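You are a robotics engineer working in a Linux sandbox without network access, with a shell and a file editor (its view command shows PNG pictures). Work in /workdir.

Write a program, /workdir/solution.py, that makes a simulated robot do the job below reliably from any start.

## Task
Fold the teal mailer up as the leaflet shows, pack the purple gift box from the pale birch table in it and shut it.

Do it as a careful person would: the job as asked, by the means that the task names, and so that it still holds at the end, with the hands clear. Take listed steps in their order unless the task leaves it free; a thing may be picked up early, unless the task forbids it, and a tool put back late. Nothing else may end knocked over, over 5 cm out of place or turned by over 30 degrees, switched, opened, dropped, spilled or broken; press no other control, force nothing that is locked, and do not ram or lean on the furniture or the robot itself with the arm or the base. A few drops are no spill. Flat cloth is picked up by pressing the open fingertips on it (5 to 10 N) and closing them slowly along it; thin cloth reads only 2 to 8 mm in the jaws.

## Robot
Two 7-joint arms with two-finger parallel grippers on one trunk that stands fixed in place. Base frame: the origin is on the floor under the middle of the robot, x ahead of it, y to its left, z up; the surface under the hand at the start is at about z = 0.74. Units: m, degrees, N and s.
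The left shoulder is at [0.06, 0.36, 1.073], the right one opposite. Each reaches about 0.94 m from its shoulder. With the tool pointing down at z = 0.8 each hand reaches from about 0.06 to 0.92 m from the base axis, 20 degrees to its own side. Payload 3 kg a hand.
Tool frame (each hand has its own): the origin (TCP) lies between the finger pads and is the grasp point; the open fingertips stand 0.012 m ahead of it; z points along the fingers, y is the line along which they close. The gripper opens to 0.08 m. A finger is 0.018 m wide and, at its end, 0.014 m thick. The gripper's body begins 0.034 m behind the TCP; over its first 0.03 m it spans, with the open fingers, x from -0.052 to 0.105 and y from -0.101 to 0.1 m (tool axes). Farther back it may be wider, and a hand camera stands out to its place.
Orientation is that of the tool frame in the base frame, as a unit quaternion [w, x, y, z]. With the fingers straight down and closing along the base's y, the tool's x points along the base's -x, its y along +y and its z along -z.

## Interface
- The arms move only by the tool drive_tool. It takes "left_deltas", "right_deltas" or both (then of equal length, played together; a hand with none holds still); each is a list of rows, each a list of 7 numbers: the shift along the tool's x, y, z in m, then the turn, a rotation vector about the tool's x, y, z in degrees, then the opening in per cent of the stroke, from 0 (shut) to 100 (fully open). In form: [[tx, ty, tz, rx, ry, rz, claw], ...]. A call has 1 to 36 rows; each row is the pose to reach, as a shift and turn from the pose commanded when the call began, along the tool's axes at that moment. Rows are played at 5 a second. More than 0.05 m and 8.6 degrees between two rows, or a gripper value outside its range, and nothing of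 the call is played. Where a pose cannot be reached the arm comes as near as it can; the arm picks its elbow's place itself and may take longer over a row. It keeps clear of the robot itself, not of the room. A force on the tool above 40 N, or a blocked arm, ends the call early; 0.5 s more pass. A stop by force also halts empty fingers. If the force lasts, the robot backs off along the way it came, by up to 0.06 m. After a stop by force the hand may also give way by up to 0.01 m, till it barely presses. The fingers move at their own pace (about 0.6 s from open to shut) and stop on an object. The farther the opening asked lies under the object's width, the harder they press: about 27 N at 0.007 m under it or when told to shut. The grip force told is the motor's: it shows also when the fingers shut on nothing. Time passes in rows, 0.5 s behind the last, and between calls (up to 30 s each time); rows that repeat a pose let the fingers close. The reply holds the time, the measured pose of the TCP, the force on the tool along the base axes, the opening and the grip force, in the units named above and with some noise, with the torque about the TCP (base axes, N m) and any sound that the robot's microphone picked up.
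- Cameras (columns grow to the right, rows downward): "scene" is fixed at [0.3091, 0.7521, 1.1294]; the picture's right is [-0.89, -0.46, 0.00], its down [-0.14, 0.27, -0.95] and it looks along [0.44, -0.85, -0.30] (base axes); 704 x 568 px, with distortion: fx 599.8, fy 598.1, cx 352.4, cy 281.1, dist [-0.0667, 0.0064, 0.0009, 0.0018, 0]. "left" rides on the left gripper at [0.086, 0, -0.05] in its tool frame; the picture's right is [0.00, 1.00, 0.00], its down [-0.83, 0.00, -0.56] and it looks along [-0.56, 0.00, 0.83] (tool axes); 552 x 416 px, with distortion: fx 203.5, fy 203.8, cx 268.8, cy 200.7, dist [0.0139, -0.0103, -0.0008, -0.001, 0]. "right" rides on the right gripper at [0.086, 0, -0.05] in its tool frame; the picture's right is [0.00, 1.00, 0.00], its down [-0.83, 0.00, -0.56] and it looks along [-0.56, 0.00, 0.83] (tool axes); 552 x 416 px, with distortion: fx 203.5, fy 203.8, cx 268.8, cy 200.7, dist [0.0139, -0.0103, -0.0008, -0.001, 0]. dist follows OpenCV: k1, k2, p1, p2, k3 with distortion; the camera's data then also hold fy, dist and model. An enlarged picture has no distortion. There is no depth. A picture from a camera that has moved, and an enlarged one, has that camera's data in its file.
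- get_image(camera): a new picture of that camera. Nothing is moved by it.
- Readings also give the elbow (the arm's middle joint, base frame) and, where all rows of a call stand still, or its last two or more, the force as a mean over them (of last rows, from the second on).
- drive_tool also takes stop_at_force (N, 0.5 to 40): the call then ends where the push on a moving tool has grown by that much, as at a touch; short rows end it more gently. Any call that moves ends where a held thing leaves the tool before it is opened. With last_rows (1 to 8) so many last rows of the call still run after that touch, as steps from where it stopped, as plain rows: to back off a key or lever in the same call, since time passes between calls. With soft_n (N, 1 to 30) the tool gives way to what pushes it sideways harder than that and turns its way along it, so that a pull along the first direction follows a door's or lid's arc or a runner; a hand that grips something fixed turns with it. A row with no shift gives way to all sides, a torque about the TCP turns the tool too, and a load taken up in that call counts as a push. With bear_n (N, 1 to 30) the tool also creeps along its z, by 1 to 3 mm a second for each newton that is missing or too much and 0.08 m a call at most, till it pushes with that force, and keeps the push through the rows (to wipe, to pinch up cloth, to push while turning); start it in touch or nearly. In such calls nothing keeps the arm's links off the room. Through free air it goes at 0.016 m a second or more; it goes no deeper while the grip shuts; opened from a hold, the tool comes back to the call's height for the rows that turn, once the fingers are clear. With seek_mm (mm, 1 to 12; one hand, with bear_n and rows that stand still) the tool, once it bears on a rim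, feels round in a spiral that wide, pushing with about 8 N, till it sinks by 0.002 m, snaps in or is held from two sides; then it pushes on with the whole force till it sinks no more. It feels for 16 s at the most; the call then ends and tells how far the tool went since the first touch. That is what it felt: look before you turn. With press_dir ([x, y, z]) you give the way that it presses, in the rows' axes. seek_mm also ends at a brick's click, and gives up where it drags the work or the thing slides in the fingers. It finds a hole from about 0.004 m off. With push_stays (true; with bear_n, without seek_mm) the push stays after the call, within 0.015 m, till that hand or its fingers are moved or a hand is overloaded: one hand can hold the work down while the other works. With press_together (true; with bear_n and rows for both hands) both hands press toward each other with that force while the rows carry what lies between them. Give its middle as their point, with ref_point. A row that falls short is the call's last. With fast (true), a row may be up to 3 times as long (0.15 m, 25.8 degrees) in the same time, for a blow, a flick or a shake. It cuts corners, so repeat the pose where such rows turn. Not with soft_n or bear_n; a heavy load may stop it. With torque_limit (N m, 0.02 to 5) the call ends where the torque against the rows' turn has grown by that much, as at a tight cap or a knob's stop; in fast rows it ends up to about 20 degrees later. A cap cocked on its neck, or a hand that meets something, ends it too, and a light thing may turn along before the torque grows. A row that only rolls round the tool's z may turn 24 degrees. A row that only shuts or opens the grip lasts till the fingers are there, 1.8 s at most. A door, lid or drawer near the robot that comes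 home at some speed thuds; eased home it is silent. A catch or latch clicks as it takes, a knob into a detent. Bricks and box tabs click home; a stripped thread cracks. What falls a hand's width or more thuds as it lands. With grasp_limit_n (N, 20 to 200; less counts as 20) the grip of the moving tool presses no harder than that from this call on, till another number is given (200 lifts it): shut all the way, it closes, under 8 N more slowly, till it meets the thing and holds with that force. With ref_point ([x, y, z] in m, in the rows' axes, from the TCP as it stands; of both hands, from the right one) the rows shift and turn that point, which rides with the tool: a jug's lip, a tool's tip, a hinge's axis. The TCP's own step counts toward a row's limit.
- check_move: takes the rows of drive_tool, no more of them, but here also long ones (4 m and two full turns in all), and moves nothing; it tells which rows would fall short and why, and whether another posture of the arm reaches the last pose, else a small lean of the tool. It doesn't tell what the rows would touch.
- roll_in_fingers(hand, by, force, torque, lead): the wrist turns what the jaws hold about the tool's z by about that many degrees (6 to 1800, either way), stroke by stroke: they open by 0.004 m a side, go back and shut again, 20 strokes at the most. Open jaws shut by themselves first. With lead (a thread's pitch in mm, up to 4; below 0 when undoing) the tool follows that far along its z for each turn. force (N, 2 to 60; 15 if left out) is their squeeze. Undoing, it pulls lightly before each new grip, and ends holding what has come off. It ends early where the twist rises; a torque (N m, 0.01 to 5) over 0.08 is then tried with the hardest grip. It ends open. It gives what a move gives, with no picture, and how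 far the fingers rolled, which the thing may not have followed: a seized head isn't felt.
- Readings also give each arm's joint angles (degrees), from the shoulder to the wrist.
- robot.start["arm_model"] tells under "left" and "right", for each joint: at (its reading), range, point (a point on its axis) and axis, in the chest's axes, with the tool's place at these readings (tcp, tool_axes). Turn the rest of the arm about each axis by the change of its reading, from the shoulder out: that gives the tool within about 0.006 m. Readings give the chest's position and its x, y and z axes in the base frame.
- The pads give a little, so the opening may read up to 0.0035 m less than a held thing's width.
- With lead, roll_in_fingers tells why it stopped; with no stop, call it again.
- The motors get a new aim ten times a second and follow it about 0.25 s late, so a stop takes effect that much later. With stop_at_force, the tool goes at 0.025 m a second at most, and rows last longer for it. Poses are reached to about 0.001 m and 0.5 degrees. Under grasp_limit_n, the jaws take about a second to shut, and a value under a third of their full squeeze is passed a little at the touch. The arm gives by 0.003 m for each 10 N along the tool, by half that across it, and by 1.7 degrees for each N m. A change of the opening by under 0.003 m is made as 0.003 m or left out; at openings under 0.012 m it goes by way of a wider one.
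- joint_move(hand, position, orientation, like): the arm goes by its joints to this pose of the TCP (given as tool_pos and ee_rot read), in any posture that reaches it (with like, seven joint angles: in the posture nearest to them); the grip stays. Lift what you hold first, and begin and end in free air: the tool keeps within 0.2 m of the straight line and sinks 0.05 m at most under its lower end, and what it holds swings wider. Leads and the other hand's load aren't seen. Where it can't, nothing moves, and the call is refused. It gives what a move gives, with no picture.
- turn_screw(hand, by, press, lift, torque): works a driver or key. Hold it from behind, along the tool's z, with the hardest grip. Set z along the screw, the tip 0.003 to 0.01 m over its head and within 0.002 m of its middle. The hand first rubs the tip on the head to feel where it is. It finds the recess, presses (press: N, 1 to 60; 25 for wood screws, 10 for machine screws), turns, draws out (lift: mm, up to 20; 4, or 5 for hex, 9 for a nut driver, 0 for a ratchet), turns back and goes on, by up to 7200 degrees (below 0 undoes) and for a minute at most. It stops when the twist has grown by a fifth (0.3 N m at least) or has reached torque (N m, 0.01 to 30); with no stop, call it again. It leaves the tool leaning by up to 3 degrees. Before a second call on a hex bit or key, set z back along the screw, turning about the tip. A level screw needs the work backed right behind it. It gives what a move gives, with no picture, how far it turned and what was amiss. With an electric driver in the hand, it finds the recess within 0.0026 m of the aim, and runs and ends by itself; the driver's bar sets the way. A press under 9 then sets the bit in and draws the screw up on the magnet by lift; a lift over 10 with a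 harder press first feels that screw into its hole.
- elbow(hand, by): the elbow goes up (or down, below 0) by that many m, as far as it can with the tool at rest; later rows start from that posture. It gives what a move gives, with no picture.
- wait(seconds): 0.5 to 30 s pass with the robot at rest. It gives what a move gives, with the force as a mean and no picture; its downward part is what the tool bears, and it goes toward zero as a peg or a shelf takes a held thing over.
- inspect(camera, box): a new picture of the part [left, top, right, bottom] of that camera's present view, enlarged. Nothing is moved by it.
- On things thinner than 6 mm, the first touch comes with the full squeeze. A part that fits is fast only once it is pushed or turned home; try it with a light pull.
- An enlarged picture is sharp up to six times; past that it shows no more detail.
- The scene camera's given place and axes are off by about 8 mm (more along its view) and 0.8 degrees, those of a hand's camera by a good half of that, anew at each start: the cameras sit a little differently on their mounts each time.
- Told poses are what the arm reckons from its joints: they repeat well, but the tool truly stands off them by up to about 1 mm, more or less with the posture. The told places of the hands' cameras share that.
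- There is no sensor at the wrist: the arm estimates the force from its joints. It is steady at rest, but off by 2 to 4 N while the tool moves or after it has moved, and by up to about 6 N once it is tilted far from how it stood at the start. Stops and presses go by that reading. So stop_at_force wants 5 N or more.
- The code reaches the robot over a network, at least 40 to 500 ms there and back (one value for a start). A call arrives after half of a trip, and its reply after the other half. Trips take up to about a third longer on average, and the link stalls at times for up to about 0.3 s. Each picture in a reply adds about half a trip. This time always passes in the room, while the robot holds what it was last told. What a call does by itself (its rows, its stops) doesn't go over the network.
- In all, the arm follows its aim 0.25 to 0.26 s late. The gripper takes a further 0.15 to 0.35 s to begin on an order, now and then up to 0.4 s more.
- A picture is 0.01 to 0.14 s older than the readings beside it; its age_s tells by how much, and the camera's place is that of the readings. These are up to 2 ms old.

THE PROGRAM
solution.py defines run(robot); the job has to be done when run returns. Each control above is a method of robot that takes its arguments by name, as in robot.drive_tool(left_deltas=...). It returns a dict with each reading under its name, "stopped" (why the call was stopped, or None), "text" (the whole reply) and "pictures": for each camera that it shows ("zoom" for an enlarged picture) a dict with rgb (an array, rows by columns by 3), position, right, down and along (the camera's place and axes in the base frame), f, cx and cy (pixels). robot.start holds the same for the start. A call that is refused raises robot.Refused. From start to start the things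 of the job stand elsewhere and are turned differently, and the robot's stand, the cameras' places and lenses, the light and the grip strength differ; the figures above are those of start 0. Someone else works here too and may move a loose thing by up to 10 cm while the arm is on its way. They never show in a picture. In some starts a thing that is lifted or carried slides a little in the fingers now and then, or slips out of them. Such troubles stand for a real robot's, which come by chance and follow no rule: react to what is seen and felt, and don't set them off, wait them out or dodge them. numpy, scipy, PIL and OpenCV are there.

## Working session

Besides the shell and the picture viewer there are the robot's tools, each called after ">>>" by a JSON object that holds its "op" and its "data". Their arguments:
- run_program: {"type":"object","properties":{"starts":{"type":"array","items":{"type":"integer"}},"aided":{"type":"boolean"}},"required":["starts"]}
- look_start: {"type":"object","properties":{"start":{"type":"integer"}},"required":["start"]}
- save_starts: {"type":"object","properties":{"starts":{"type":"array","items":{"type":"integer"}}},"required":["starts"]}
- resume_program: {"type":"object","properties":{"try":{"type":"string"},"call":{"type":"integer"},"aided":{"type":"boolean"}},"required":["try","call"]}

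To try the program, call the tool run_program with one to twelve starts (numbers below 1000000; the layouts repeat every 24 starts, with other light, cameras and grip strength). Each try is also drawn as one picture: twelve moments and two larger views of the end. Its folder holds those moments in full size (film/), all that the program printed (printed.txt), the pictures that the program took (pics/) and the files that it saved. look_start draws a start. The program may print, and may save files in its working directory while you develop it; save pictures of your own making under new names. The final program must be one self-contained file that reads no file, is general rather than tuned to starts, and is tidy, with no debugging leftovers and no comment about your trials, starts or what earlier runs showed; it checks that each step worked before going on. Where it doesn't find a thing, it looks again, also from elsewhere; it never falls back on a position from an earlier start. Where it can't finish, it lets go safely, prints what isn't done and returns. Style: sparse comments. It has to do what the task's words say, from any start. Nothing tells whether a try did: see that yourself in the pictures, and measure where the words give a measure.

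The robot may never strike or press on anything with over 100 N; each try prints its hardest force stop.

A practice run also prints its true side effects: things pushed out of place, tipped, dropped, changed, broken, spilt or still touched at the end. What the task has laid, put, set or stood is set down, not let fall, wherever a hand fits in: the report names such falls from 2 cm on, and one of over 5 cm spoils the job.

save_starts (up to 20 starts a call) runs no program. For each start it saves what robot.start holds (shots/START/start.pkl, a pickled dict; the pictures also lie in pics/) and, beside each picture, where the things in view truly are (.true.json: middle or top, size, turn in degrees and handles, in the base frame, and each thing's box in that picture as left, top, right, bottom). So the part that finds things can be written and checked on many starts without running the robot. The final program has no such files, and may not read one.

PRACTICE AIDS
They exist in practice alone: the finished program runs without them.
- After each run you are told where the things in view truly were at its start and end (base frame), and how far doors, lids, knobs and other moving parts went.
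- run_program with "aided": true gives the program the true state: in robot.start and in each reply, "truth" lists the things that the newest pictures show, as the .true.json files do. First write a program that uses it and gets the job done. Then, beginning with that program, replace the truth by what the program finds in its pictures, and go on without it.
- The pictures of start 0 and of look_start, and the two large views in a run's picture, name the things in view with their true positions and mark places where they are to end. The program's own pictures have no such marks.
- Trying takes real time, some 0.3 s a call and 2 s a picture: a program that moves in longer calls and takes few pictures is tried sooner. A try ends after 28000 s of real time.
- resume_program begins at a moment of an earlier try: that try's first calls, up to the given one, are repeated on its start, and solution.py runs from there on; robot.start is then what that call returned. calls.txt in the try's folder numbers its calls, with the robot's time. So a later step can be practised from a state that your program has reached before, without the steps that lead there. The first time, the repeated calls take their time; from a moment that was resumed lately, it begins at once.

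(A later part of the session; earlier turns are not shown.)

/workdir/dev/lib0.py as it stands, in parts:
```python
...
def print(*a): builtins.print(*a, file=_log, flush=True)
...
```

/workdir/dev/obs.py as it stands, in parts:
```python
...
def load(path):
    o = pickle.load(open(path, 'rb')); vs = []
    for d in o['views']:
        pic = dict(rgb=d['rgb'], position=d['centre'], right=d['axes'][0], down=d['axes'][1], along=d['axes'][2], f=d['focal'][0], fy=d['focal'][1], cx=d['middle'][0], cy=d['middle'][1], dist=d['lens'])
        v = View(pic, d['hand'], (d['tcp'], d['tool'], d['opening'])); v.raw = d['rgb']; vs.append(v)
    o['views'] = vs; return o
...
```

```bash
cd /workdir; sed -n 1,330p src/c_job.py
```

```text
# Hand poses, in the mailer's frame.
def on_card(x, y, tool, opening=0.0):
    return touching(vec(x, y, CARD), tool, OUTER_TIP, opening)


def on_side_wall(side, x, y, z, tool, opening=0.0):
    return touching(vec(side * x, y, z), tool, Z * TIP, opening)


def behind(hinge, out, angle, radius, tool, part=INNER_TIP):
    """A part of the hand against the underside of a flap that is raised by an angle."""
    return touching(hinge + swing(out, Z, angle) * radius + swing(out, Z, angle - 90) * CARD / 2, tool, part)


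def lifting(hinge, out, angle, length, lean):
    """The finger's flank lifts a flap by its edge, until the fingertip can take over."""
    tool = leaning(out, lean)
    if angle + lean > 90:
        return behind(hinge, out, angle, length - 0.008, tool)
    return touching(hinge + swing(out, Z, angle) * length + tool[:, 2] * 0.008, tool, INNER_TIP)


def behind_ear(side, end, wall, angle, height, gap=0.0):
    out, back = X * side, Y * end
    inward = swing(back, Z, wall + 90)
    point = (out * 0.0835 + back * BASE_Y + Z * CARD / 2 + swing(back, Z, wall) * height
             + swing(out, inward, angle) * 0.036 + swing(out, inward, angle - 90) * (CARD / 2 + gap))
    heading = np.clip(angle - 25, -10, 85 if end > 0 else 65)
    tool = leaning(swing(out, -back, heading), 22)
    return touching(point, tool, INNER_TIP + Y * FINGER * np.sign(tool[:, 1] @ swing(out, -back, heading + 90)))


def astride(side, x, z, lean, opening):
    return vec(side * x, -0.005, z), axes(swing(X * side, Z, 270 - lean), -Y), opening


def rolling(side, wall, roll, lean, radius=0.036, opening=0.03):
    """The inner finger of an open hand on the side flap, whose end is rolled over the outer wall."""
    flap = wall + roll
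    steps = ((wall, WALL), (wall + roll / 2, 0.0047), (flap, radius), (flap - 90, CARD / 2), (270 - lean, -TIP),
             (-lean, opening / 2 + (FINGER if flap + lean <= 180 else 0)))
    x, _, z = vec(BASE_X, 0, CARD / 2) + sum(swing(X, Z, angle) * length for angle, length in steps)
    return astride(side, x, z, lean, opening)


def rolling_up(side, wall):
    """From a flap that is raised but still straight to an upright wall with its end rolled over."""
    return ([rolling(side, angle, 0, 30) for angle in np.linspace(wall, 90, 12)]
            + [rolling(side, 90, roll, np.interp(roll, [0, 70], [30, 15])) for roll in np.linspace(0, 74, 11)]
            + [rolling(side, 90, roll, np.interp(roll, [76, 130], [15, 0]), np.interp(roll, [76, 115], [0.0225, 0.026]))
               for roll in np.linspace(76, 116, 8)])


def righting(side):
    """The same for a flap that has sprung back half rolled: the outer finger pushes its corner."""
    def at(wall, lean, opening):
        x, _, z = X * (BASE_X + CARD / 2) + swing(X, Z, wall) * WALL - swing(X, Z, -lean) * opening / 2
        return astride(side, x, z + 0.003, lean, opening)

    return ([at(wall, 28, 0.08) for wall in np.linspace(35, 90, 10)] + [at(90, 28, opening) for opening in np.linspace(0.08, 0.031, 9)]
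            + [at(90, lean, 0.031) for lean in np.linspace(28, 4, 7)])


def pressing_home(side):
    """The jaws close on the double wall while the inner finger slides down, which draws the tab into its slot."""
    poses = []
    for t in np.linspace(0, 1, 14):
        roll, lean, radius = 122 + 52 * t, 2 - 12 * t, 0.028 + 0.008 * t
        poses.append(rolling(side, 90, roll, lean, radius, min(0.03, 0.0065 + radius * sin(roll) - 0.018 * sin(lean))))
    return poses + [shifted(rolling(side, 90, 180, -10, radius, 0.009), 0, 0) for radius in np.linspace(0.0365, 0.0405, 6)]


def lid_way(angle):
    """The direction of a lid that is tipped from upright towards the front."""
    return swing(Z, -Y, angle)


def behind_lid(point, lean, opening):
    """The tip of the rear finger's pad at a point."""
    return touching(point + lid_way(lean + 90) * opening / 2, axes(-lid_way(lean), X), Z * TIP, opening)


class LidFlap:
    """A wing or the tuck flap, folded between the jaws: the rear finger pushes it over onto the lid."""

    def __init__(self, hand, hinge, out, inward, length, tool):
        self.hand, self.hinge, self.out, self.inward, self.length, self.tool = hand, hinge, out, inward, length, tool

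    def jaws(self, along, pad, opening=0.034):
        return touching(self.hinge + self.out * along + self.inward * (pad - opening / 2), self.tool, OUTER_TIP, opening)

    def flattening(self):
        poses = []
        for angle in np.linspace(95, 150, 10):
            radius = self.length - np.interp(angle, [90, 150], [0.011, 0.008])
            pad = radius * sin(angle) + CARD / 2
            poses.append(self.jaws(radius * cos(angle), pad, pad + np.interp(angle, [100, 140], [0.0095, 0.002])))
        return poses + [self.jaws(0.006 - self.length, CARD, 0)] * 6

    def leaving(self):
        shut = self.flattening()[-1]
        return [shifted(shut, self.inward * inward + self.out * out, opening)
                for inward, out, opening in ((0.015, 0, 0.04), (0.02, 0.02, 0.048), (0.02, 0.06, 0.048))]


def wing_flap(side, lid):
    out, up = X * side, lid_way(lid)
    return LidFlap(HANDS[side], LID_HINGE + out * LID_X + up * 0.047, out, lid_way(lid + 90), WING, axes(-swing(up, out, 66), -out))


def tuck_flap():
    return LidFlap("right", LID_HINGE + Z * LID_LENGTH - X * 0.015, Z, -Y, TUCK, axes(-swing(Z, X, 15), X))


OVERVIEWS = [(0.52, 0.26), (0.6, 0.34), (0.44, 0.2)]
RESTING = {"front": 84, "back": 77}
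BLANK_MIDDLE = vec(0, 0.05, 0)
DRAG_SPOTS = [vec(side * x, y, CARD) for side in HANDS for x, y in (
    (0.155, 0), (0.11, 0), (0.105, 0.072), (0.105, -0.072), (0.045, -0.07), (0.08, 0.155), (0.035, 0.205), (0.04, 0.1), (0.02, 0.03))]
DRAG_TOOLS = {hand: [turn(-Y * lean) @ leaning(-Y * side, 8.5) for lean in (0, 15)] for side, hand in HANDS.items()}


class Job:
    def __init__(self, robot):
        self.robot, self.arms = robot, Arms(robot)
        self.start_views = {hand: View(robot.start["pictures"][hand], hand, self.arms.aim[hand]) for hand in HANDS.values()}
        self.state = dict.fromkeys(CREASES, 0.0)
        self.gift = self.room = self.station = self.parking = None

    @property
    def box(self):
        return frame_of(self.state)

    @property
    def lid(self):
        return self.state["back"] + self.state["lid"] - 90

    @property
    def viewpoints(self):
        return {hand: self.station.pose((vec(0.04, -side * 0.25, 0.3), leaning(swing(-X, -Y * side, 60), 20), 0.08))
                for side, hand in HANDS.items()}

    # Looking

    def view(self, hand, points=None):
        """A picture from a hand's camera, enlarged on some points if there are any."""
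        pose, start = self.arms.measured(hand), self.start_views[hand]
        if points is None:
            return View(self.robot.get_image(camera=hand)["pictures"][hand], hand, pose)
        pixels = start.project(start.tcp + (points - pose[0]) @ pose[1] @ start.tool.T, self.state)
        size = start.size * min(1, ((np.ptp(pixels, axis=0) + 36) / start.size).max())
        corner = np.clip((pixels.min(0) + pixels.max(0) - size) / 2, 0, start.size - size)
        box = [int(value) for value in (*corner, *(corner + size))]
        return View(self.robot.inspect(camera=hand, box=box)["pictures"]["zoom"], hand, pose)

    def views(self, points=None):
        return [self.view(hand, points) for hand in HANDS.values()]

    def overview(self, ahead, aside):
        """Pictures of the whole table, taken with the fingers straight down."""
        self.arms.retire({hand: (vec(ahead, 0.04 - side * aside, TABLE + 0.29), axes(-Z, -X), 0.0) for side, hand in HANDS.items()})
        return self.views()

    def find(self, views, faces, colour, area, state):
        """Search the table for a thing by its colour and outline; None if it is not there."""
        plan, tracker = Plan(views, state), Tracker(faces, colour, views)
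        middle = corners_of(faces({**state, "x": 0, "y": 0, "yaw": 0})).mean(0)
        guesses = [{**state, **dict(zip(PLACE, (*(patch.mean(0) - turn(Z * yaw) @ middle)[:2], yaw)))}
                   for patch in plan.patches(plan.share(lambda rgb: colour(rgb) > 0) > 0.4, area)[:2] for yaw in range(0, 360, 10)]
        if not guesses:
            return None
        found = [tracker.search(guess, {"x": 0.01, "y": 0.01, "yaw": 5}) for guess in sorted(guesses, key=tracker.overlap)[-3:]]
        return tracker.refine(max(found, key=tracker.overlap), {"x": 0.02, "y": 0.02, "yaw": 10})

    def survey(self):
        """Find the blank, the gift and the table's edge, and choose where to work."""
        views = []
        for place in OVERVIEWS:
            views += self.overview(*place)
            plan, blank = Plan(views, self.state), self.find(views, mailer_faces, tealness, 0.015, self.state)
            self.gift = self.find(views, gift_faces, purpleness, 0.0015, {})
            edge = blank and plan.near_edge(frame_of(blank).point(BLANK_MIDDLE)[0])
            if edge and self.gift:
                break
        else:
            raise Unfinished("the mailer, the gift box or the table's edge was not found")
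        self.state, self.room = blank, plan.room(edge)
        self.station = max((edge.child(0, y, 0) for y in np.arange(0, 0.17, 0.01)),
                           key=lambda frame: min(self.room(frame.point(vec(0.1, 0.05, 0))), 0.21))
        self.parking = max((self.station.child(0.075, y, -90) for y in np.arange(-0.38, -0.3, 0.01)),
                           key=lambda frame: min(self.room(frame.origin), 0.08))

    def calibrate(self):
        """Learn how the cameras sit on the hands from several views of the flat blank, then measure the edge again."""
        outline, views, wide = corners_of(mailer_faces(self.state)), [], []
        for side, hand in HANDS.items():
            for yaw in (115, 60, 0):
                towards = swing(-X, -Y * side, yaw)
                self.arms.go(hand, (self.box.point(BLANK_MIDDLE) + towards * 0.08 - Y * side * 0.08 + Z * 0.25, axes(-Z, towards), 0.08))
                views.append(self.view(hand, outline))
            wide.append(self.view(hand))
            self.arms.retire(self.viewpoints)
        mounts = {key: spread for keys in MOUNT.values() for key, spread in zip(keys, [0.005] * 3 + [0.7] * 3)}
        tracker = Tracker(mailer_faces, tealness, views + self.views(outline))
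        self.state = tracker.refine(self.state, {"x": 0.01, "y": 0.01, "yaw": 2, **mounts})
        edge = Plan(wide, self.state).near_edge(self.station.origin[0] + 0.03)
        if edge:
            self.station = edge.child(0, edge.local(self.station.origin)[1], 0)

    def look(self, expected):
        """Measure the mailer again after a step that should have changed it as expected, but may have done so only in part."""
        try:
            self.arms.retire(self.viewpoints)
        except Setback:
            self.back_off()
            self.arms.retire(self.viewpoints)
        guesses = [{**self.state, **{key: value + (self.state[key] - value) * t for key, value in expected.items()}} for t in (0, 0.45, 1)]
        for place in (None, *OVERVIEWS[:2]):
            if place:
                views = self.overview(*place)
                guesses = [self.find(views, mailer_faces, tealness, 0.008, guess) or guess for guess in guesses]
                self.arms.retire(self.viewpoints)
            state, cover = fit_mailer(self.views(corners_of([face for guess in guesses for face in mailer_faces(guess)])), guesses, expected)
            if cover > 0.85:
                self.state = state
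                return
        raise Unfinished("the mailer was lost from sight")

    def look_for_gift(self, views):
        self.gift = self.find(views, gift_faces, purpleness, 0.0015, {**self.state, "lift": 0.0})

    # Common moves

    def play(self, hand, poses, **options):
        return self.arms.go(hand, *map(self.box.pose, poses), **options)

    def reach(self, hand, pose):
        self.arms.go(hand, *self.arms.over_to(hand, self.box.pose(pose)))

    def hold(self, hand, pose, depth):
        self.reach(hand, shifted(pose, Z * 0.005))
        self.play(hand, [shifted(pose, -Z * depth)], step=0.002)
        if self.arms.force(hand)[2] < 3:
            raise Setback("the holding hand met nothing")

    def hold_base(self, side, x, y):
        self.hold(HANDS[side], (vec(side * x, y, CARD + TIP), axes(-Z, -Y), 0.0176), 0.004)

    def holds_gift(self):
        return self.arms.gripping("right") and abs(self.arms.opening("right") - GIFT[1]) < 0.006

    def back_off(self):
        """Put down what is held, let go and draw both hands back along their fingers."""
        if self.holds_gift():
            with suppress(Setback):
                self.arms.go("right", shifted(self.arms.aim["right"], Z * (TABLE + 0.017 - self.arms.aim["right"][0][2])),
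                             step=0.005, stop_at_force=10)
        for hand in reversed(HANDS.values()):
            with suppress(Setback):
                if self.arms.aim[hand][0][2] < TRAVEL_Z - 0.02:
                    if self.arms.opening(hand) > 0.001:
                        self.arms.grip(hand, min(0.08, self.arms.opening(hand) + 0.012), grasp_limit_n=200)
                    self.arms.go(hand, shifted(self.arms.aim[hand], self.arms.aim[hand][1][:, 2] * -0.05), step=0.01)

    def achieve(self, what, step, expected, done, tries=3):
        """Repeat a step until the pictures show that it worked."""
        for attempt in range(tries):
            try:
                foreseen = step(attempt)
            except Setback as setback:
                print(f"Setback while trying to {what}: {setback}")
                self.back_off()
                foreseen = None
            self.look(foreseen or expected)
            if done():
                return
        raise Unfinished(f"could not {what}")

    def fold(self, what, step, angles):
        """A folding step: each crease has its usual angle and, if it is to be checked, the least that will do."""
        self.achieve(what, step, {crease: angle[0] for crease, angle in angles.items()},
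                     lambda: all(self.state[crease] > angle[-1] for crease, angle in angles.items() if len(angle) > 1))

    # Moving things about

    def stroke(self, contacts, middle, shift, spin, depth=0.003):
        """Drag what lies under the fingertips; each hand's contact is a point and the tool's axes."""
        def at(hand, t, height):
            point, tool = contacts[hand]
            return standing(middle + shift * t + turn(Z * spin * t) @ (point - middle) + Z * height, tool)

        self.arms.move({hand: self.arms.over_to(hand, at(hand, 0, 0.004)) for hand in contacts})
        self.arms.move({hand: [at(hand, 0, -depth)] for hand in contacts}, step=0.002)
        count = int((norm(shift) + 0.003 * abs(spin)) / 0.008) + 1
        self.arms.move({hand: [at(hand, t, -depth) for t in np.arange(1, count + 1) / count] for hand in contacts})

    def drag_tracks(self, hand, middle, shift, spin):
        """The points on the blank that a hand can follow over the table, as their start, middle and end, each with a tool."""
        for spot in DRAG_SPOTS:
            track = np.array([middle + shift * t + turn(Z * spin * t) @ (self.box.point(spot) - middle) for t in (0, 0.5, 1)])
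            tools = [tool for tool in DRAG_TOOLS[hand] if all(within_reach(hand, standing(point, tool)) for point in track)]
            if tools and self.station.local(track)[:, 0].min() > 0.02:
                yield track, tools[0]

    def drag_contacts(self, middle, shift, spin):
        """Where the hands press for a stroke: far apart, or with one hand alone if there is no turn to make."""
        tracks = {hand: list(self.drag_tracks(hand, middle, shift, spin)) for hand in HANDS.values()}
        pairs = [{"left": (left[0], left_tool), "right": (right[0], right_tool)} for left, left_tool in tracks["left"]
                 for right, right_tool in tracks["right"] if (left - right)[:, 1].min() > 0.17]
        if pairs or spin:
            return max(pairs, key=lambda p: norm(p["left"][0] - p["right"][0]) - norm(p["left"][0] + p["right"][0] - 2 * middle), default=None)
        spot, hand, tool = min(((track[0], hand, tool) for hand in tracks for track, tool in tracks[hand]),
                               key=lambda one: norm(one[0] - middle - shift * 0.4), default=[None] * 3)
        return hand and {hand: (spot, tool)}

    def drag_blank(self, goal):
        """One stroke towards the goal; large turns are made well on the table. Returns the place that it should lead to."""
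        middle, spin = self.box.point(BLANK_MIDDLE), wrap(goal.yaw - self.box.yaw)
        shift = goal.point(BLANK_MIDDLE) - middle
        if abs(spin) > 20:
            shift += goal.axes[:, 0] * 0.07
            spin *= norm(shift) < 0.05
        shift, spin = shift * min(1.12, 0.1 / norm(shift)), np.clip(spin * 1.2, -42, 42)
        for shift, spin in ((shift, spin), (shift * 0.6, spin * 0.6), (shift * 0.35, spin * 0.35), (shift, 0), (shift * 0.5, 0)):
            contacts = self.drag_contacts(middle, shift, spin)
            if contacts:
                self.stroke(contacts, middle, shift, spin)
                yaw = self.box.yaw + 0.83 * spin
                return dict(zip(PLACE, (*(middle + 0.88 * shift - turn(Z * yaw) @ BLANK_MIDDLE)[:2], yaw)))
        raise Unfinished("the blank is out of reach")
```

```bash
cd /workdir; sed -n 330,610p src/c_job.py; cat dev/tail.py; cat dev/x.py; cat dev/res.py | head -60; ls dev
```

```text
        raise Unfinished("the blank is out of reach")

    def is_at(self, goal, tolerance=0.005):
        return abs(wrap(goal.yaw - self.box.yaw)) < 2.5 and norm(goal.local(self.box.origin) * vec(1, 0.4, 0)) < tolerance

    def place_blank(self, tolerance):
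        """Bring the blank to the edge, so that a finger can get under the overhanging ends of its flaps."""
        goal = self.station.child(0.025, 0, 0)
        if not self.is_at(goal, tolerance):
            self.achieve("bring the blank to the table's edge", lambda _: self.drag_blank(goal), {}, lambda: self.is_at(goal, tolerance), 20)

    def carry(self, depth, yaw):
        """Move the mailer by its front wall."""
        goal = self.station.child(depth, 0, yaw)
        grip = vec(0.03, -0.052, 0.027), axes(-Z, -X), 0.036

        def step(_):
            self.reach("left", grip)
            self.arms.grip("left", 0)
            lifted = shifted(grip, Z * 0.002, 0)
            self.arms.go("left", self.box.pose(lifted), goal.pose(lifted), goal.pose(shifted(grip, 0, 0)), step=0.015, twist=6, carrying=True)
            self.arms.grip("left", grip[2])

        if not self.is_at(goal):
            place = (*goal.origin[:2], self.box.yaw + wrap(goal.yaw - self.box.yaw))
            self.achieve("move the mailer", step, dict(zip(PLACE, place)), lambda: self.is_at(goal))

    def gift_grasp(self, gift, height, opening):
        along = gift.axes[:, 0] * np.sign(gift.axes[:, 0] @ vec(-0.3, -1, 0))
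        return gift.origin + Z * height, axes(-Z, along), opening

    def take_gift(self, height):
        """Grip the gift across its width; it is looked at again from just above, as it may have been moved.

        Returns how far from its middle it is held, where something else leaves no room for a finger.
        """
        hovering = False
        for attempt in range(8):
            if not self.gift:
                self.look_for_gift(self.overview(*OVERVIEWS[attempt % 3]))
                hovering = False
                continue
            gift = frame_of(self.gift)
            grasp = self.gift_grasp(gift, height, 0.07)
            if not within_reach("right", grasp):
                top, near = gift.origin + Z * GIFT[2], (SHOULDERS["right"] - gift.origin) * vec(1, 0.4, 0)
                lean = 20 if within_reach("right", standing(top, leaning(near, 20))) else 32
                self.stroke({"right": (top, leaning(near, lean))}, top, near / norm(near) * 0.07, 0, 0.002)
                self.gift = None
                continue
            hover = shifted(grasp, Z * (0.065 - height))
            self.arms.go("right", *([hover] * 2 if hovering else self.arms.over_to("right", hover)))
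            self.look_for_gift([self.view("right")])
            hovering = True
            if self.gift and norm(frame_of(self.gift).origin - gift.origin) < 0.008 and abs(wrap(self.gift["yaw"] - gift.yaw, 180)) < 8:
                break
        else:
            raise Unfinished("the gift box was not found")
        spots = [frame_of(self.gift).child(along, 0, 0) for along in (0, -0.01, 0.01, -0.02, 0.02)]
        spot = max(spots, key=lambda frame: min(0.025, *(self.room(frame.point(Y * side * 0.042)) for side in HANDS)))
        grasp, self.gift = self.gift_grasp(spot, height, 0.07), None
        self.arms.go("right", shifted(grasp, Z * 0.025), grasp, step=0.01, stop_at_force=10)
        self.arms.grip("right", 0, grasp_limit_n=20)
        if not self.holds_gift():
            raise Setback("the gift box is not in the fingers")
        return (spot.origin - spots[0].origin) @ grasp[1][:, 0]

    def set_gift_down(self, pose, opening):
        try:
            self.arms.go("right", pose, step=0.005, stop_at_force=12, carrying=True)
        except Setback:
            if self.arms.aim["right"][0][2] > pose[0][2] + 0.012:
                raise
        self.arms.grip("right", opening, grasp_limit_n=200)

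    def park_gift(self, _):
        goal = self.gift_grasp(self.parking, 0.017, 0)
        goal = shifted(goal, goal[1][:, 0] * self.take_gift(0.017))
        self.arms.go("right", shifted(self.arms.aim["right"], Z * 0.03), shifted(goal, Z * 0.03), step=0.02, carrying=True)
        self.set_gift_down(goal, 0.07)
        self.arms.go("right", shifted(goal, Z * 0.05, 0.078))
        self.look_for_gift([self.view("right")])

    def gift_parked(self):
        return bool(self.gift) and norm(frame_of(self.gift).origin - self.parking.origin) < 0.03

    # Folding

    def fold_front(self, attempt):
        hinge = vec(-0.055, -BASE_Y, CARD / 2)
        arc = [lifting(hinge, -Y, angle, WALL, np.interp(angle, [20, 60], [25, 10])) for angle in np.linspace(0, 143 + 6 * attempt, 25)]
        self.hold("left", on_card(0.03, 0.035, leaning(Y, 20), 0.05), 0.006)
        self.reach("right", shifted(arc[0], vec(0, -0.02, -0.004)))
        self.play("right", [shifted(arc[0], vec(0, -0.002, -0.004))], step=0.003)
        self.play("right", arc)
        self.arms.pause(SET_TIME)
        self.play("right", arc[:10:-2])

    def fold_back(self, attempt):
        """Lift the lid by its far edge, then push the back wall over with the heel of the hand and the fingertips."""
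        hinge, tool = vec(-0.06, BASE_Y, CARD / 2), leaning(Y, 45)
        lift = [lifting(hinge + X * 0.01, Y, angle, 0.181, 25) for angle in (*np.linspace(0, 15, 6), *np.linspace(20, 95, 16), *np.linspace(88, 30, 7))]
        heel = [behind(hinge, Y, angle, 0.108, tool, HEEL) for angle in np.linspace(35, 80, 12)]
        tips = [behind(hinge, Y, angle, 0.038, tool) for angle in np.linspace(82, 144 + 6 * attempt, 17)]
        self.hold("right", on_card(0.03, -0.02, leaning(-Y, 20), 0.05), 0.006)
        self.reach("left", shifted(lift[0], vec(0, 0.02, -0.004)))
        self.play("left", [shifted(lift[0], vec(0, 0.002, -0.004))], step=0.003)
        self.play("left", lift)
        self.play("left", [shifted(lift[-1], Y * 0.05), shifted(heel[0], Y * 0.09), shifted(heel[0], Y * 0.03)], step=0.02)
        self.play("left", heel + tips, step=0.012)
        self.arms.pause(SET_TIME)
        clear = behind(hinge, Y, 68, 0.038, tool)
        self.play("left", tips[::-2] + [clear, shifted(clear, vec(0, 0.08, 0.02)), shifted(clear, vec(0, 0.2, 0.12))])
        self.play("right", [shifted(on_card(0.03, -0.02, leaning(-Y, 20), 0.05), vec(0, y, z)) for y, z in ((0, 0.03), (-0.02, 0.08), (-0.1, 0.15))])

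    def fold_ears(self, side, attempt):
        hand, out, most = HANDS[side], X * side, 143 + 6 * attempt
        self.hold(HANDS[-side], on_card(-side * 0.15, 0, leaning(-out, 10), 0.05), 0.004)
        for end, name in ((-1, "front"), (1, "back")):
            wall = (self.state[name] + RESTING[name]) / 2 + 1
            start = behind_ear(side, end, wall, -8, 0.021, 0.004)
            above = shifted(start, out * 0.04 + Z * 0.07)
            if end < 0:
                self.reach(hand, above)
            self.play(hand, [above, shifted(start, out * 0.015 + Z * 0.02), start])
            self.play(hand, [behind_ear(side, end, wall, angle, np.interp(angle, [95, 155], [0.021, 0.0105])) for angle in np.linspace(-8, most, 27)])
            self.arms.pause(SET_TIME)
            back = [behind_ear(side, end, wall, angle, 0.013) for angle in np.linspace(most, 95, 6)]
            self.play(hand, back + [shifted(back[-1], out * 0.012 + Z * 0.035), shifted(back[-1], out * 0.04 + Z * 0.08)], step=0.02)

    def raise_side(self, side, _):
        hand, out, tool = HANDS[side], X * side, leaning(vec(side, -0.15, 0), 40)
        arc = [behind(vec(side * BASE_X, -0.043, CARD / 2), out, angle, np.interp(angle, [0, 90], [0.082, 0.087]), tool)
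               for angle in (*np.linspace(-11, 96, 25), *np.linspace(90, 30, 9))]
        self.hold_base(-side, 0.04, -0.002)
        self.reach(hand, shifted(arc[0], out * 0.03))
        self.play(hand, arc + [shifted(arc[-1], out * 0.04)])

    def roll_side(self, side, _):
        """Roll the side flap over the ears and press its tab home."""
        hand, other = HANDS[side], HANDS[-side]
        if self.state[other + " outer"] > 70:
            self.hold(other, on_side_wall(-side, 0.0867, -0.005, 0.047, leaning(vec(-side, -0.3, 0), 35)), 0.0045)
        else:
            # Dragging the other two ears together pulls the front and back walls upright.
            tool = leaning(-X * side, 35)
            self.reach(other, on_side_wall(-side, 0.0865, 0, 0.056, tool, 0.08))
            self.play(other, [on_side_wall(-side, 0.0865, 0, 0.046, tool, 0.08)], step=0.002)
            self.play(other, [on_side_wall(-side, 0.0865, 0, 0.045 - 0.007 * t, tool, 0.077 - 0.023 * t) for t in np.linspace(0, 1, 8)])
        half_rolled = self.state[hand + " top"] + self.state[hand + " inner"] > 75
        way = righting(side) if half_rolled else rolling_up(side, min(33, self.state[hand + " outer"] - 10))
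        self.reach(hand, shifted(way[0], X * side * 0.025))
        self.play(hand, way)
        rocking = [astride(side, 0.0833, 0.021, 14, 0), astride(side, 0.0833, 0.018, -8, 0)]
        easing = [rolling(side, 90, 160, -6, 0.036, 0.022)] * 3
        for way in [pressing_home(side), rocking, rocking, easing] * 4:
            if self.play(hand, way, twist=3):
                break
        self.play(hand, [astride(side, 0.0833, 0.021, 0, 0.03)] * 5)

    def bend_wings(self, _):
        """Give both wings a first bend, so that they fold the right way when they are squeezed."""
        up, inward = lid_way(self.lid), lid_way(self.lid + 90)

        def pinch(side, angle, opening, radius=0.028):
            way = swing(X * side, inward, angle)
            return self.box.pose((LID_HINGE + X * side * LID_X + up * 0.062 + way * radius, axes(-swing(up, way, 75), -way), opening))

        def both(steps, **options):
            self.arms.move({hand: [pinch(side, *step) for step in steps] for side, hand in HANDS.items()}, **options)

        self.arms.move({hand: self.arms.over_to(hand, pinch(side, 0, 0.04, 0.07)) for side, hand in HANDS.items()})
        both([(0, 0.04)] * 2 + [(0, 0)] * 5, step=0.015)
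        both([(angle, 0) for angle in (*np.linspace(0, 52, 10), *np.linspace(45, 25, 4))] + [(25, 0.02)] * 4 + [(25, 0.02, 0.07), (0, 0.04, 0.07)], step=0.015)

    def squeeze_wing(self, side):
        flap = wing_flap(side, self.lid)
        self.hold_base(-side, 0.03, -0.022)
        self.reach(flap.hand, flap.jaws(0.06, 0.003))
        self.play(flap.hand, [flap.jaws(0.04, 0.003)])
        self.play(flap.hand, [flap.jaws(*place) for place in ((0.029, 0.004), (0.021, 0.015), (0.012, 0.0215), (0.001, 0.0245))], step=0.0035)
        self.play(flap.hand, flap.flattening())
        return flap

    def fold_right_wing(self, _):
        flap = self.squeeze_wing(1)
        self.play("right", flap.leaving(), step=0.005)

    def fold_left_wing_and_tuck(self, _):
        """The left hand keeps its wing squeezed onto the lid and so holds the lid upright for the tuck flap."""
        self.squeeze_wing(-1)
        self.arms.retire({"right": self.viewpoints["right"]})
        self.play("left", [wing_flap(-1, lid).flattening()[-1] for lid in np.linspace(self.lid, 0, 9)])
        tuck = tuck_flap()
        self.reach("right", tuck.jaws(0.058, -0.0245))
        self.play("right", [tuck.jaws(0.028, -0.0245)])
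        self.play("right", [tuck.jaws(*place) for place in ((0.028, -0.0175), (0.028, 0.004), (0.0195, 0.02), (0.008, 0.0275), (0, 0.0265))], step=0.004)
        self.play("right", tuck.flattening())
        self.arms.pause(SET_TIME / 2)
        self.play("right", tuck.leaving(), step=0.005)
        self.play("left", wing_flap(-1, 0).leaving(), step=0.005)

    def hold_left_wall(self):
        self.hold("left", on_side_wall(-1, 0.0872, -0.02, 0.047, leaning(vec(-1, -0.2, 0), 40)), 0.007)

    def pack(self, _):
        """The gift comes in from the front, just over the wall, and the gripper's body pushes the lid back."""
        def at(y, height):
            return vec(off_middle, y, 0.0245 + height), axes(-Z, X), 0.0

        self.hold_left_wall()
        off_middle = self.take_gift(0.0245)
        self.arms.go("right", shifted(self.arms.aim["right"], Z * 0.03), self.box.pose(shifted(at(-0.1, 0.03), X * 0.16)), step=0.02, carrying=True)
        self.play("right", [at(-0.1, 0.04), at(-0.09, 0.053)], step=0.02, carrying=True)
        self.play("right", [at(0, 0.053)], step=0.008, carrying=True)
        self.set_gift_down(self.box.pose(at(0, CARD)), 0.0545)
        self.play("right", [shifted(at(y, height), 0, 0.0545) for y, height in ((0, 0.042), (-0.04, 0.054), (-0.09, 0.062))], step=0.008)

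    def gift_packed(self):
        self.look_for_gift(self.views())
        return bool(self.gift) and (np.abs(self.box.local(frame_of(self.gift).origin))[:2] < (0.03, 0.025)).all()

    def close(self, _):
        """The rear finger swings the lid over while the front finger guides the tuck flap in behind the front wall."""
        hinge = LID_HINGE + X * 0.02

        def on_lid(angle, radius=0.07):
            overhang = (LID_LENGTH - radius) * np.tan(np.radians(max(-angle, 0)))
            return hinge + lid_way(angle) * radius + lid_way(angle - 90) * (CARD / 2 + overhang)

        def guiding(angle, tuck, radius):
            span = hinge + lid_way(angle) * LID_LENGTH + lid_way(angle + tuck) * radius + lid_way(angle + tuck - 90) * CARD / 2 - on_lid(angle)
            return behind_lid(on_lid(angle), np.degrees(np.arctan2(-span[2], -span[1])), norm(span))

        self.hold_left_wall()
        self.reach("right", behind_lid(on_lid(self.lid, 0.088) + Y * 0.015, 0, 0.075))
        self.play("right", [behind_lid(on_lid(angle, np.interp(angle, [10, 45], [0.088, 0.07])), np.interp(angle, [30, 60], [0, -5]), 0.075)
                            for angle in np.linspace(self.lid, 60, 26)])
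        way = [behind_lid(on_lid(60), -5, opening) for opening in np.linspace(0.075, 0.05, 7)]
        way += [guiding(np.interp(tuck, [60, 110], [60, 62]), tuck, 0.026) for tuck in np.linspace(56, 110, 14)]
        self.play("right", way + [guiding(62 + 11 * t, 108, 0.026 - 0.007 * t) for t in np.linspace(0, 1, 8)])
        self.play("right", [behind_lid(on_lid(73 + 7 * t), 22 - 22 * t, 0.03 + 0.03 * t) for t in np.linspace(0, 1, 8)])
        self.play("right", [behind_lid(on_lid(angle), 0, 0.06) for angle in np.linspace(81, 94, 12)])
        self.arms.pause(SET_TIME)

    def run(self):
        self.survey()
        if not self.gift_parked():
            self.achieve("put the gift box aside", self.park_gift, {}, self.gift_parked, 4)
        self.place_blank(0.012)
        self.calibrate()
        self.place_blank(0.004)
        self.fold("raise the front wall", self.fold_front, {"front": (RESTING["front"], 70)})
        self.fold("raise the back wall", self.fold_back, {"back": (RESTING["back"], 66), "lid": (-23,)})
        self.carry(0.06, -90)
        for side, hand in HANDS.items():
            self.fold(f"fold the {hand} ears", partial(self.fold_ears, side), {f"{hand} front ear": (84, 62), f"{hand} back ear": (84, 62)})
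        for side, hand in reversed(HANDS.items()):
            self.carry(0.03, -90 - 7 * side)
            self.fold(f"raise the {hand} side", partial(self.raise_side, side), {hand + " outer": (42, 28)})
            locked = ["front", "back", *(f"{hand} {part}" for part in ("top", "inner", "front ear", "back ear"))]
            self.fold(f"lock the {hand} side", partial(self.roll_side, side), {hand + " outer": (89, 80), **dict.fromkeys(locked, (89,))})
        self.carry(max(0.045, 0.58 - self.station.origin[0]), -90)
        self.fold("bend the wings", self.bend_wings, {"left wing": (23, 10), "right wing": (23, 10)})
        self.fold("fold the right wing", self.fold_right_wing, {"right wing": (94, 78)})
        self.fold("fold the left wing and the tuck flap", self.fold_left_wing_and_tuck, {"left wing": (103, 78), "tuck": (92, 60), "lid": (-9,)})
        self.achieve("pack the gift box", self.pack, {"lid": -32, "tuck": 72}, self.gift_packed, 4)
        self.fold("shut the lid", self.close, {"lid": (90, 84), "tuck": (90,)})


def run(robot):
    job = Job(robot)
    try:
        job.run()
        print("Done: the mailer is folded, packed and shut.")
    except (Unfinished, Setback, robot.Refused) as problem:
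        print(f"Not finished: {problem}.")
        job.back_off()


# ---- development harness ----
import pickle as _pk, builtins as _bi, traceback as _tb
np.set_printoptions(precision=4, suppress=True, linewidth=220)
_log = open("log.txt", "w")
def log(*a): _bi.print(*a, file=_log, flush=True)
class Logged:
    def __init__(s, robot):
        s.r, s.start, s.Refused, s.n, s.truth, s.t = robot, robot.start, robot.Refused, 0, {}, 0
    def __getattr__(s, name):
        def call(**kw):
            r = getattr(s.r, name)(**kw); s.n += 1; s.t = r.get("time_s", s.t)
            for t in r.get("truth") or []:
                key = t["name"].replace("teal mailer ", "")
                if key == "gift box" and t["yaw"] in (3.0, 5.0): key = "other"
                if "pictures" in r and r["pictures"]: s.truth[key] = t
            if name in ("drive_tool", "joint_move", "wait"):
                hs = [h for h in HANDS.values() if name == "wait" or h + "_deltas" in kw or kw.get("hand") == h]
                extra = [l for l in r["text"].split("\n") if not l.startswith(("left_", "right_", "time_s", "chest", "left joints", "right joints", "stops so far"))]
                log(f"#{s.n} t={s.t} {name[:5]} n={len(kw.get(hs[0] + '_deltas', []))}", *[f"{h[0]} p={vec(*r[h + '_tool_pos'])} F={r[h + '_wrist_force']} w={r[h + '_width']} g={r[h + '_finger_force']} q={np.round(r[h + '_joint angles']).astype(int)}" for h in hs], " | ".join(extra)[:300])
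            return r
        return call
NAMES = {"front": "front wall", "back": "back wall", "lid": "lid", "tuck": "tuck flap"}
for _h in HANDS.values():
    NAMES.update({f"{_h} {a}": f"{_h} {b}" for a, b in (("front ear",) * 2, ("back ear",) * 2, ("wing", "lid wing"), ("outer", "outer wall"), ("top", "wall top"), ("inner", "inner wall"))})
def abbr(k): return "".join(w[0] for w in k.split()) if " " in k else k[:2]
class Dev(Job):
    count = 0
    def view(s, hand, points=None):
        v = Job.view(s, hand, points); s.__dict__.setdefault("seen", []).append(v); return v
    def true_state(s):
        T = s.robot.truth; d = {k: T[n]["now"] for k, n in NAMES.items() if n in T}
        if "teal mailer" in T: m = T["teal mailer"]; d.update(x=m["centre"][0], y=m["centre"][1], yaw=m["yaw"])
        return d
    def true_gift(s):
        g = s.robot.truth.get("gift box"); return g and dict(x=g["centre"][0], y=g["centre"][1], yaw=g["yaw"], lift=g["centre"][2] - 0.7505)
    def record(s, kind, prior, expected=None):
        s.count += 1
        views = [{**v.__dict__, "rgb": v.raw} for v in s.__dict__.pop("seen", [])]
        for v in views: v.pop("raw")
        if SAVE: _pk.dump(dict(kind=kind, step=s.__dict__.get("what"), prior=prior, expected=expected, got=dict(s.state), gift=s.gift, truth=s.true_state(), true_gift=s.true_gift(), views=views, station=s.station and (*s.station.origin[:2], s.station.yaw)), open(f"obs{s.count:02d}.pkl", "wb"))
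    def compare(s, tag):
        T = s.true_state()
        if "x" not in T: return log("  ", tag, "est", {abbr(k): round(float(v), 3) for k, v in s.state.items() if "camera" not in k and abs(v) > 1e-4})
        log(f"   {tag} obs{s.count:02d} {'/'.join('%.2f' % c for c in COVERS)} true=({T['x']},{T['y']},{T['yaw']}) err=({1000*(s.state['x']-T['x']):.1f},{1000*(s.state['y']-T['y']):.1f},{wrap(s.state['yaw']-T['yaw']):.1f})",
            *[f"{abbr(k)}={T[k]:.0f}/{s.state[k]:.0f}" for k in CREASES if k in T and max(abs(T[k]), abs(s.state[k])) > 2])
        if TRUTH:
            if abs(wrap(s.state["yaw"] - T["yaw"])) < 0.5: T.pop("yaw")
            s.state.update(T)
    def survey(s):
        s.robot.truth.clear(); Job.survey(s); s.record("survey", {}); s.compare("survey")
        o = s.robot.truth.get("other"); log("   station", s.station.origin, s.station.yaw, "true edge", o and o["centre"][0] - 0.21, "parking", s.parking.origin, "gift", s.gift, s.true_gift())
    def calibrate(s):
        p = dict(s.state); s.robot.truth.clear(); Job.calibrate(s); s.record("calibrate", p); s.compare("calibrate")
        log("   station", s.station.origin, s.station.yaw, "mount", vec(*[s.state[k] for h in MOUNT for k in MOUNT[h]]))
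    def look(s, expected):
        p = dict(s.state); s.robot.truth.clear(); COVERS.clear()
        try: Job.look(s, expected)
        except Unfinished: s.record("look", p, expected); s.compare("LOST"); raise
        if s.robot.truth and any(k in CREASES and k not in s.true_state() for k in [*expected, "lid"][:3]) and any(k in CREASES for k in expected):
            P = corners_of(mailer_faces(s.state))[22:40].mean(0); v = s.start_views["left"]; pose = s.arms.measured("left")
            u = np.clip(v.project(v.tcp + (P - pose[0]) @ pose[1] @ v.tool.T, {}), 30, 380)
            s.robot.inspect(camera="left", box=[int(u[0]) - 16, int(u[1]) - 12, int(u[0]) + 16, int(u[1]) + 12])
        s.record("look", p, expected); s.compare("look")
    def look_for_gift(s, views):
        Job.look_for_gift(s, views); s.record("gift", dict(s.state)); T = s.true_gift()
        log(f"   gift obs{s.count:02d}", s.gift and vec(*[s.gift[k] for k in PLACE]), "true", T)
        if TRUTH: s.gift = T
    def achieve(s, what, *a):
        s.what = what; log(f"== {what} (call {s.robot.n}, t={s.robot.t})", "STATE", {k: round(float(v), 5) for k, v in s.state.items() if abs(v) > 1e-6}, "STATION", [round(float(v), 5) for f in (s.station, s.parking) for v in (*f.origin[:2], f.yaw)])
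        Job.achieve(s, what, *a)
_view_init = View.__init__
def _keep_raw(s, picture, hand, pose): _view_init(s, picture, hand, pose); s.raw = np.uint8(picture["rgb"]); s.opening = pose[2]
View.__init__ = _keep_raw
COVERS, _fit = [], fit_mailer
def fit_mailer(*a):
    r = _fit(*a); COVERS.append(r[1]); return r
def run(robot):
    if "left" not in robot.start.get("pictures", {}) or "right" not in robot.start["pictures"]:
        pics = {h: robot.get_image(camera=h)["pictures"][h] for h in HANDS.values()}
        robot.start.update(robot.wait(seconds=0.5)); robot.start["pictures"] = pics
    job = Dev(Logged(robot))
    try:
        main(job); print("Done", job.robot.n, job.robot.t)
    except (Unfinished, Setback, robot.Refused) as problem:
        print(f"Not finished: {problem}.", job.robot.n); job.back_off()
    except Exception:
        print(_tb.format_exc()[-900:])
def main(job): job.run()
TRUTH, SAVE = False, True
K = ["front", "back", "lid", "right front ear", "right back ear", "right outer", "right top", "right inner"]
def main(job):
    restore(job); job.state.update({"x": 0.5613, "y": 0.007, "yaw": -97.3, "right outer": 62, "right top": 57, "right inner": 49, "front": 84, "back": 75})
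    play = job.play
    def p(hand, poses, **o):
        r = play(hand, poses, **o)
        if hand == "right": probe(job, f"{hand} n={len(poses)} click={r}", K, ("right", "scene"))
        return r
    job.play = p
    job.roll_side(1, 0)

def restore(job):
    job.state.update({'front': 83.16694, 'back': 66.80781, 'lid': -18.97245, 'left front ear': 84.0, 'left back ear': 98.14854, 'right front ear': 83.94276, 'right back ear': 93.5693, 'right outer': 41.67851, 'x': 0.55915, 'y': -0.00031, 'yaw': -96.955, 'left camera 0': 0.00335, 'left camera 1': -0.00052, 'left camera 2': 0.0062, 'left camera 3': 0.21097, 'left camera 4': -0.08823, 'left camera 5': -0.10537, 'right camera 0': 0.00186, 'right camera 1': 0.00337, 'right camera 2': -0.0032, 'right camera 3': -0.26251, 'right camera 4': -0.35023, 'right camera 5': 0.25931}); s = [0.53, 0.0, -0.0, 0.60134, -0.38073, -90.57294]
    job.station, job.parking = Frame(*s[:3]), Frame(*s[3:]); job.room = lambda p: 1.0
    job.gift = dict(zip(PLACE, s[3:]))
def probe(job, tag, keys, cams=("left", "right")):
    job.robot.truth.clear()
    for c in cams: job.robot.get_image(camera=c)
    T = job.true_state(); log("   probe", tag, *[f"{abbr(k)}={T[k]:.0f}" for k in keys if k in T], "at", [T.get(k) for k in PLACE])
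chk.py
dry.py
e1.py
e10.py
e11.py
e12.py
e13.py
e14.py
e15.py
e16.py
e17.py
e18.py
e19.py
e2.py
e20.py
e21.py
e22.py
e23.py
e24.py
e25.py
e26.py
e27.py
e28.py
e29.py
e3.py
e30.py
e4.py
e5.py
e6.py
e7.py
e8.py
e9.py
geo.py
ikx.py
lg.sh
lib0.py
lib1.py
lib2.py
lib3.py
lib4.py
mkres.py
mont.py
obs.py
ortho.py
res.py
selfc.py
selfc2.py
sub.py
t_drag.py
t_fit.py
t_room.py
t_survey.py
tail.py
x.py
```

```bash
cd /workdir; ls runs | tail -30; ls runs/062*; ls runs/062*/pics | tail -40; grep probe runs/062*/log.txt; cat dev/lg.sh; cat dev/mont.py
```

```text
040_start0
041_start0
042_start0
043_start0
044_start0
045_start0
046_start0
047_start0
048_start0
049_start0
050_start0
051_start0
052_start0
053_start0
054_start0
055_start0
056_start0
057_start1
057_start10
057_start8
058_start1
058_start10
058_start11
058_start8
059_start10
059_start11
059_start8
060_start11
061_start11
062_start11
calls.txt
film
film.png
log.txt
pics
printed.txt
solution.py
272_right.json
272_right.png
273_scene.json
273_scene.png
275_right.json
275_right.png
276_scene.json
276_scene.png
278_right.json
278_right.png
279_scene.json
279_scene.png
281_right.json
281_right.png
282_scene.json
282_scene.png
284_right.json
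284_right.png
285_scene.json
285_scene.png
287_right.json
287_right.png
288_scene.json
288_scene.png
290_right.json
290_right.png
291_scene.json
291_scene.png
293_right.json
293_right.png
294_scene.json
294_scene.png
296_right.json
296_right.png
297_scene.json
297_scene.png
299_right.json
299_right.png
300_scene.json
300_scene.png
   probe right n=26 click=False fr=90 ba=84 rfe=89 rbe=88 ro=80 rt=38 ri=85 at [0.562, 0.014, -98.0]
   probe right n=20 click=False fr=89 ba=82 rfe=90 rbe=90 ro=91 rt=59 ri=120 at [0.562, 0.009, -98.0]
   probe right n=2 click=False fr=89 ba=82 rfe=90 rbe=90 ro=91 rt=64 ri=116 at [0.561, 0.007, -98.0]
   probe right n=2 click=False fr=89 ba=82 rfe=90 rbe=90 ro=91 rt=62 ri=118 at [0.562, 0.006, -98.0]
   probe right n=3 click=False fr=89 ba=81 rfe=89 rbe=89 ro=89 rt=54 ri=106 at [0.562, 0.007, -98.0]
   probe right n=20 click=False fr=89 ba=81 rfe=90 rbe=90 ro=91 rt=59 ri=121 at [0.562, 0.008, -98.0]
   probe right n=2 click=False fr=89 ba=82 rfe=90 rbe=90 ro=91 rt=63 ri=117 at [0.561, 0.008, -98.0]
   probe right n=2 click=False fr=89 ba=82 rfe=90 rbe=90 ro=91 rt=61 ri=119 at [0.561, 0.007, -98.0]
   probe right n=3 click=False fr=89 ba=81 rfe=89 rbe=89 ro=89 rt=53 ri=108 at [0.561, 0.007, -98.0]
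   probe right n=20 click=False fr=89 ba=78 rfe=90 rbe=90 ro=90 rt=58 ri=122 at [0.562, 0.008, -98.0]
   probe right n=2 click=False fr=89 ba=81 rfe=90 rbe=90 ro=90 rt=64 ri=116 at [0.562, 0.008, -98.0]
   probe right n=2 click=False fr=88 ba=81 rfe=90 rbe=90 ro=91 rt=60 ri=120 at [0.562, 0.007, -98.0]
   probe right n=3 click=False fr=86 ba=80 rfe=89 rbe=90 ro=90 rt=50 ri=109 at [0.563, 0.005, -99.0]
   probe right n=20 click=False fr=83 ba=79 rfe=90 rbe=90 ro=90 rt=57 ri=122 at [0.564, 0.009, -98.0]
   probe right n=2 click=False fr=83 ba=81 rfe=90 rbe=90 ro=91 rt=64 ri=116 at [0.565, 0.009, -98.0]
   probe right n=2 click=False fr=83 ba=82 rfe=90 rbe=90 ro=91 rt=62 ri=118 at [0.565, 0.008, -98.0]
   probe right n=3 click=False fr=83 ba=82 rfe=91 rbe=91 ro=91 rt=53 ri=108 at [0.564, 0.006, -99.0]
   probe right n=5 click=False fr=83 ba=82 rfe=89 rbe=89 ro=88 rt=48 ri=99 at [0.562, -0.004, -99.0]
#!/bin/sh
for r in "$@"; do for d in /workdir/runs/$r*; do echo "#### $d"; grep -v '^#' $d/log.txt | sed 's/STATE.*//; s/np.float64//g' | cut -c1-230; done; done
import sys, cv2, numpy as np, glob, os
def mont(files, out, cols=3, w=640):
    ims=[]
    for f in files:
        im=cv2.imread(f); h=int(im.shape[0]*w/im.shape[1]); im=cv2.resize(im,(w,h),interpolation=cv2.INTER_AREA if w<im.shape[1] else cv2.INTER_CUBIC)
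        cv2.putText(im,os.path.basename(f)[:-4],(4,18),0,0.6,(0,255,255),2); ims.append(im)
    h=max(i.shape[0] for i in ims)
    ims=[cv2.copyMakeBorder(i,0,h-i.shape[0],0,0,0) for i in ims]
    while len(ims)%cols: ims.append(np.zeros_like(ims[0]))
    cv2.imwrite(out,np.vstack([np.hstack(ims[i:i+cols]) for i in range(0,len(ims),cols)]))
if __name__=='__main__':
    d=sorted(glob.glob('/workdir/runs/*'))[-1] if sys.argv[1]=='last' else glob.glob('/workdir/runs/'+sys.argv[1]+'*')[0]
    cols=int(sys.argv[2]); w=int(sys.argv[3]); fs=[]
    for p in sys.argv[4:]: fs+=sorted(glob.glob(d+'/'+p+'.png'))
    print(d,len(fs)); mont(fs,'/workdir/tmp/m.png',cols,w)
```

```bash
cd /workdir; ls shots/0 shots/0/pics; python3 -c "
import json
d=json.load(open('shots/0/pics/000_scene.true.json'))
for t in (d if isinstance(d,list) else d.get('things',d)): print(t)
" | cut -c1-420
```

```text
shots/0:
pics
start.pkl

shots/0/pics:
000_left.json
000_left.png
000_left.true.json
000_right.json
000_right.png
000_right.true.json
000_scene.json
000_scene.png
000_scene.true.json
{'name': 'teal mailer', 'centre': [0.604, 0.042, 0.741], 'size': [0.171, 0.102, 0.002], 'yaw': -89.0, 'tilt': 0, 'foot_top_z': [0.74, 0.742], 'box': [334, 345, 448, 409]}
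{'name': 'gift box', 'centre': [0.67, -0.192, 0.75], 'size': [0.089, 0.051, 0.021], 'yaw': -89.0, 'tilt': 0, 'foot_top_z': [0.74, 0.761], 'box': [389, 294, 435, 324]}
{'name': 'teal mailer inside', 'top': [0.608, 0.042, 0.742], 'size': [0.132, 0.076], 'yaw': -89.0}
{'name': 'gift box', 'centre': [0.69, -0.28, 0.75], 'size': [0.089, 0.051, 0.021], 'yaw': 3.0, 'tilt': 0, 'foot_top_z': [0.74, 0.761], 'box': [393, 281, 446, 305]}
{'name': 'teal mailer left inner wall', 'centre': [0.602, 0.198, 0.741], 'handles': [[0.602, 0.211, 0.741]], 'moves': 'turns', 'axis': [1.0, 0.01, 0.0], 'pivot': [0.602, 0.176, 0.741], 'now': 0.0, 'shut_open': [90.0, 0.0], 'box': [302, 408, 388, 444]}
{'name': 'teal mailer left wall top', 'centre': [0.602, 0.174, 0.741], 'moves': 'turns', 'axis': [1.0, 0.01, 0.0], 'pivot': [0.602, 0.171, 0.741], 'now': 0.0, 'shut_open': [90.0, 0.0], 'box': [317, 406, 389, 426]}
{'name': 'teal mailer right inner wall', 'centre': [0.605, -0.114, 0.741], 'handles': [[0.605, -0.128, 0.741]], 'moves': 'turns', 'axis': [-1.0, -0.01, 0.0], 'pivot': [0.605, -0.093, 0.741], 'now': 0.0, 'shut_open': [90.0, 0.0], 'box': [399, 325, 462, 345]}
{'name': 'teal mailer left outer wall', 'centre': [0.603, 0.15, 0.741], 'moves': 'turns', 'axis': [1.0, 0.01, 0.0], 'pivot': [0.603, 0.127, 0.741], 'now': -0.0, 'shut_open': [90.0, 0.0], 'box': [317, 391, 405, 426]}
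{'name': 'teal mailer right wall top', 'centre': [0.605, -0.091, 0.741], 'moves': 'turns', 'axis': [-1.0, -0.01, 0.0], 'pivot': [0.605, -0.088, 0.741], 'now': 0.0, 'shut_open': [90.0, 0.0], 'box': [397, 334, 456, 346]}
{'name': 'teal mailer left back ear', 'centre': [0.674, 0.147, 0.741], 'handles': [[0.67, 0.165, 0.741]], 'moves': 'turns', 'axis': [1.0, 0.01, 0.0], 'pivot': [0.676, 0.126, 0.741], 'now': 0.0, 'shut_open': [90.0, 0.0], 'box': [299, 383, 333, 406]}
{'name': 'teal mailer left front ear', 'centre': [0.531, 0.146, 0.741], 'handles': [[0.535, 0.163, 0.741]], 'moves': 'turns', 'axis': [1.0, 0.01, 0.0], 'pivot': [0.529, 0.124, 0.741], 'now': -0.0, 'shut_open': [90.0, 0.0], 'box': [394, 408, 437, 432]}
{'name': 'teal mailer right outer wall', 'centre': [0.605, -0.066, 0.741], 'moves': 'turns', 'axis': [-1.0, -0.01, 0.0], 'pivot': [0.604, -0.044, 0.741], 'now': -0.0, 'shut_open': [90.0, 0.0], 'box': [386, 334, 457, 357]}
{'name': 'gift box', 'centre': [0.69, 0.4, 0.75], 'size': [0.089, 0.051, 0.021], 'yaw': 5.0, 'tilt': 0, 'foot_top_z': [0.74, 0.761], 'box': [113, 458, 221, 528]}
{'name': 'teal mailer right front ear', 'centre': [0.533, -0.064, 0.741], 'handles': [[0.537, -0.081, 0.741]], 'moves': 'turns', 'axis': [-1.0, -0.01, 0.0], 'pivot': [0.531, -0.042, 0.741], 'now': -0.0, 'shut_open': [90.0, 0.0], 'box': [449, 346, 478, 362]}
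{'name': 'teal mailer right back ear', 'centre': [0.676, -0.063, 0.741], 'handles': [[0.672, -0.08, 0.741]], 'moves': 'turns', 'axis': [-1.0, -0.01, 0.0], 'pivot': [0.678, -0.041, 0.741], 'now': 0.0, 'shut_open': [90.0, 0.0], 'box': [361, 332, 394, 345]}
{'name': 'teal mailer left lid wing', 'centre': [0.75, 0.136, 0.741], 'handles': [[0.761, 0.149, 0.741]], 'moves': 'turns', 'axis': [1.0, 0.01, 0.0], 'pivot': [0.747, 0.121, 0.741], 'now': 0.0, 'shut_open': [90.0, 0.0], 'box': [244, 368, 307, 387]}
```

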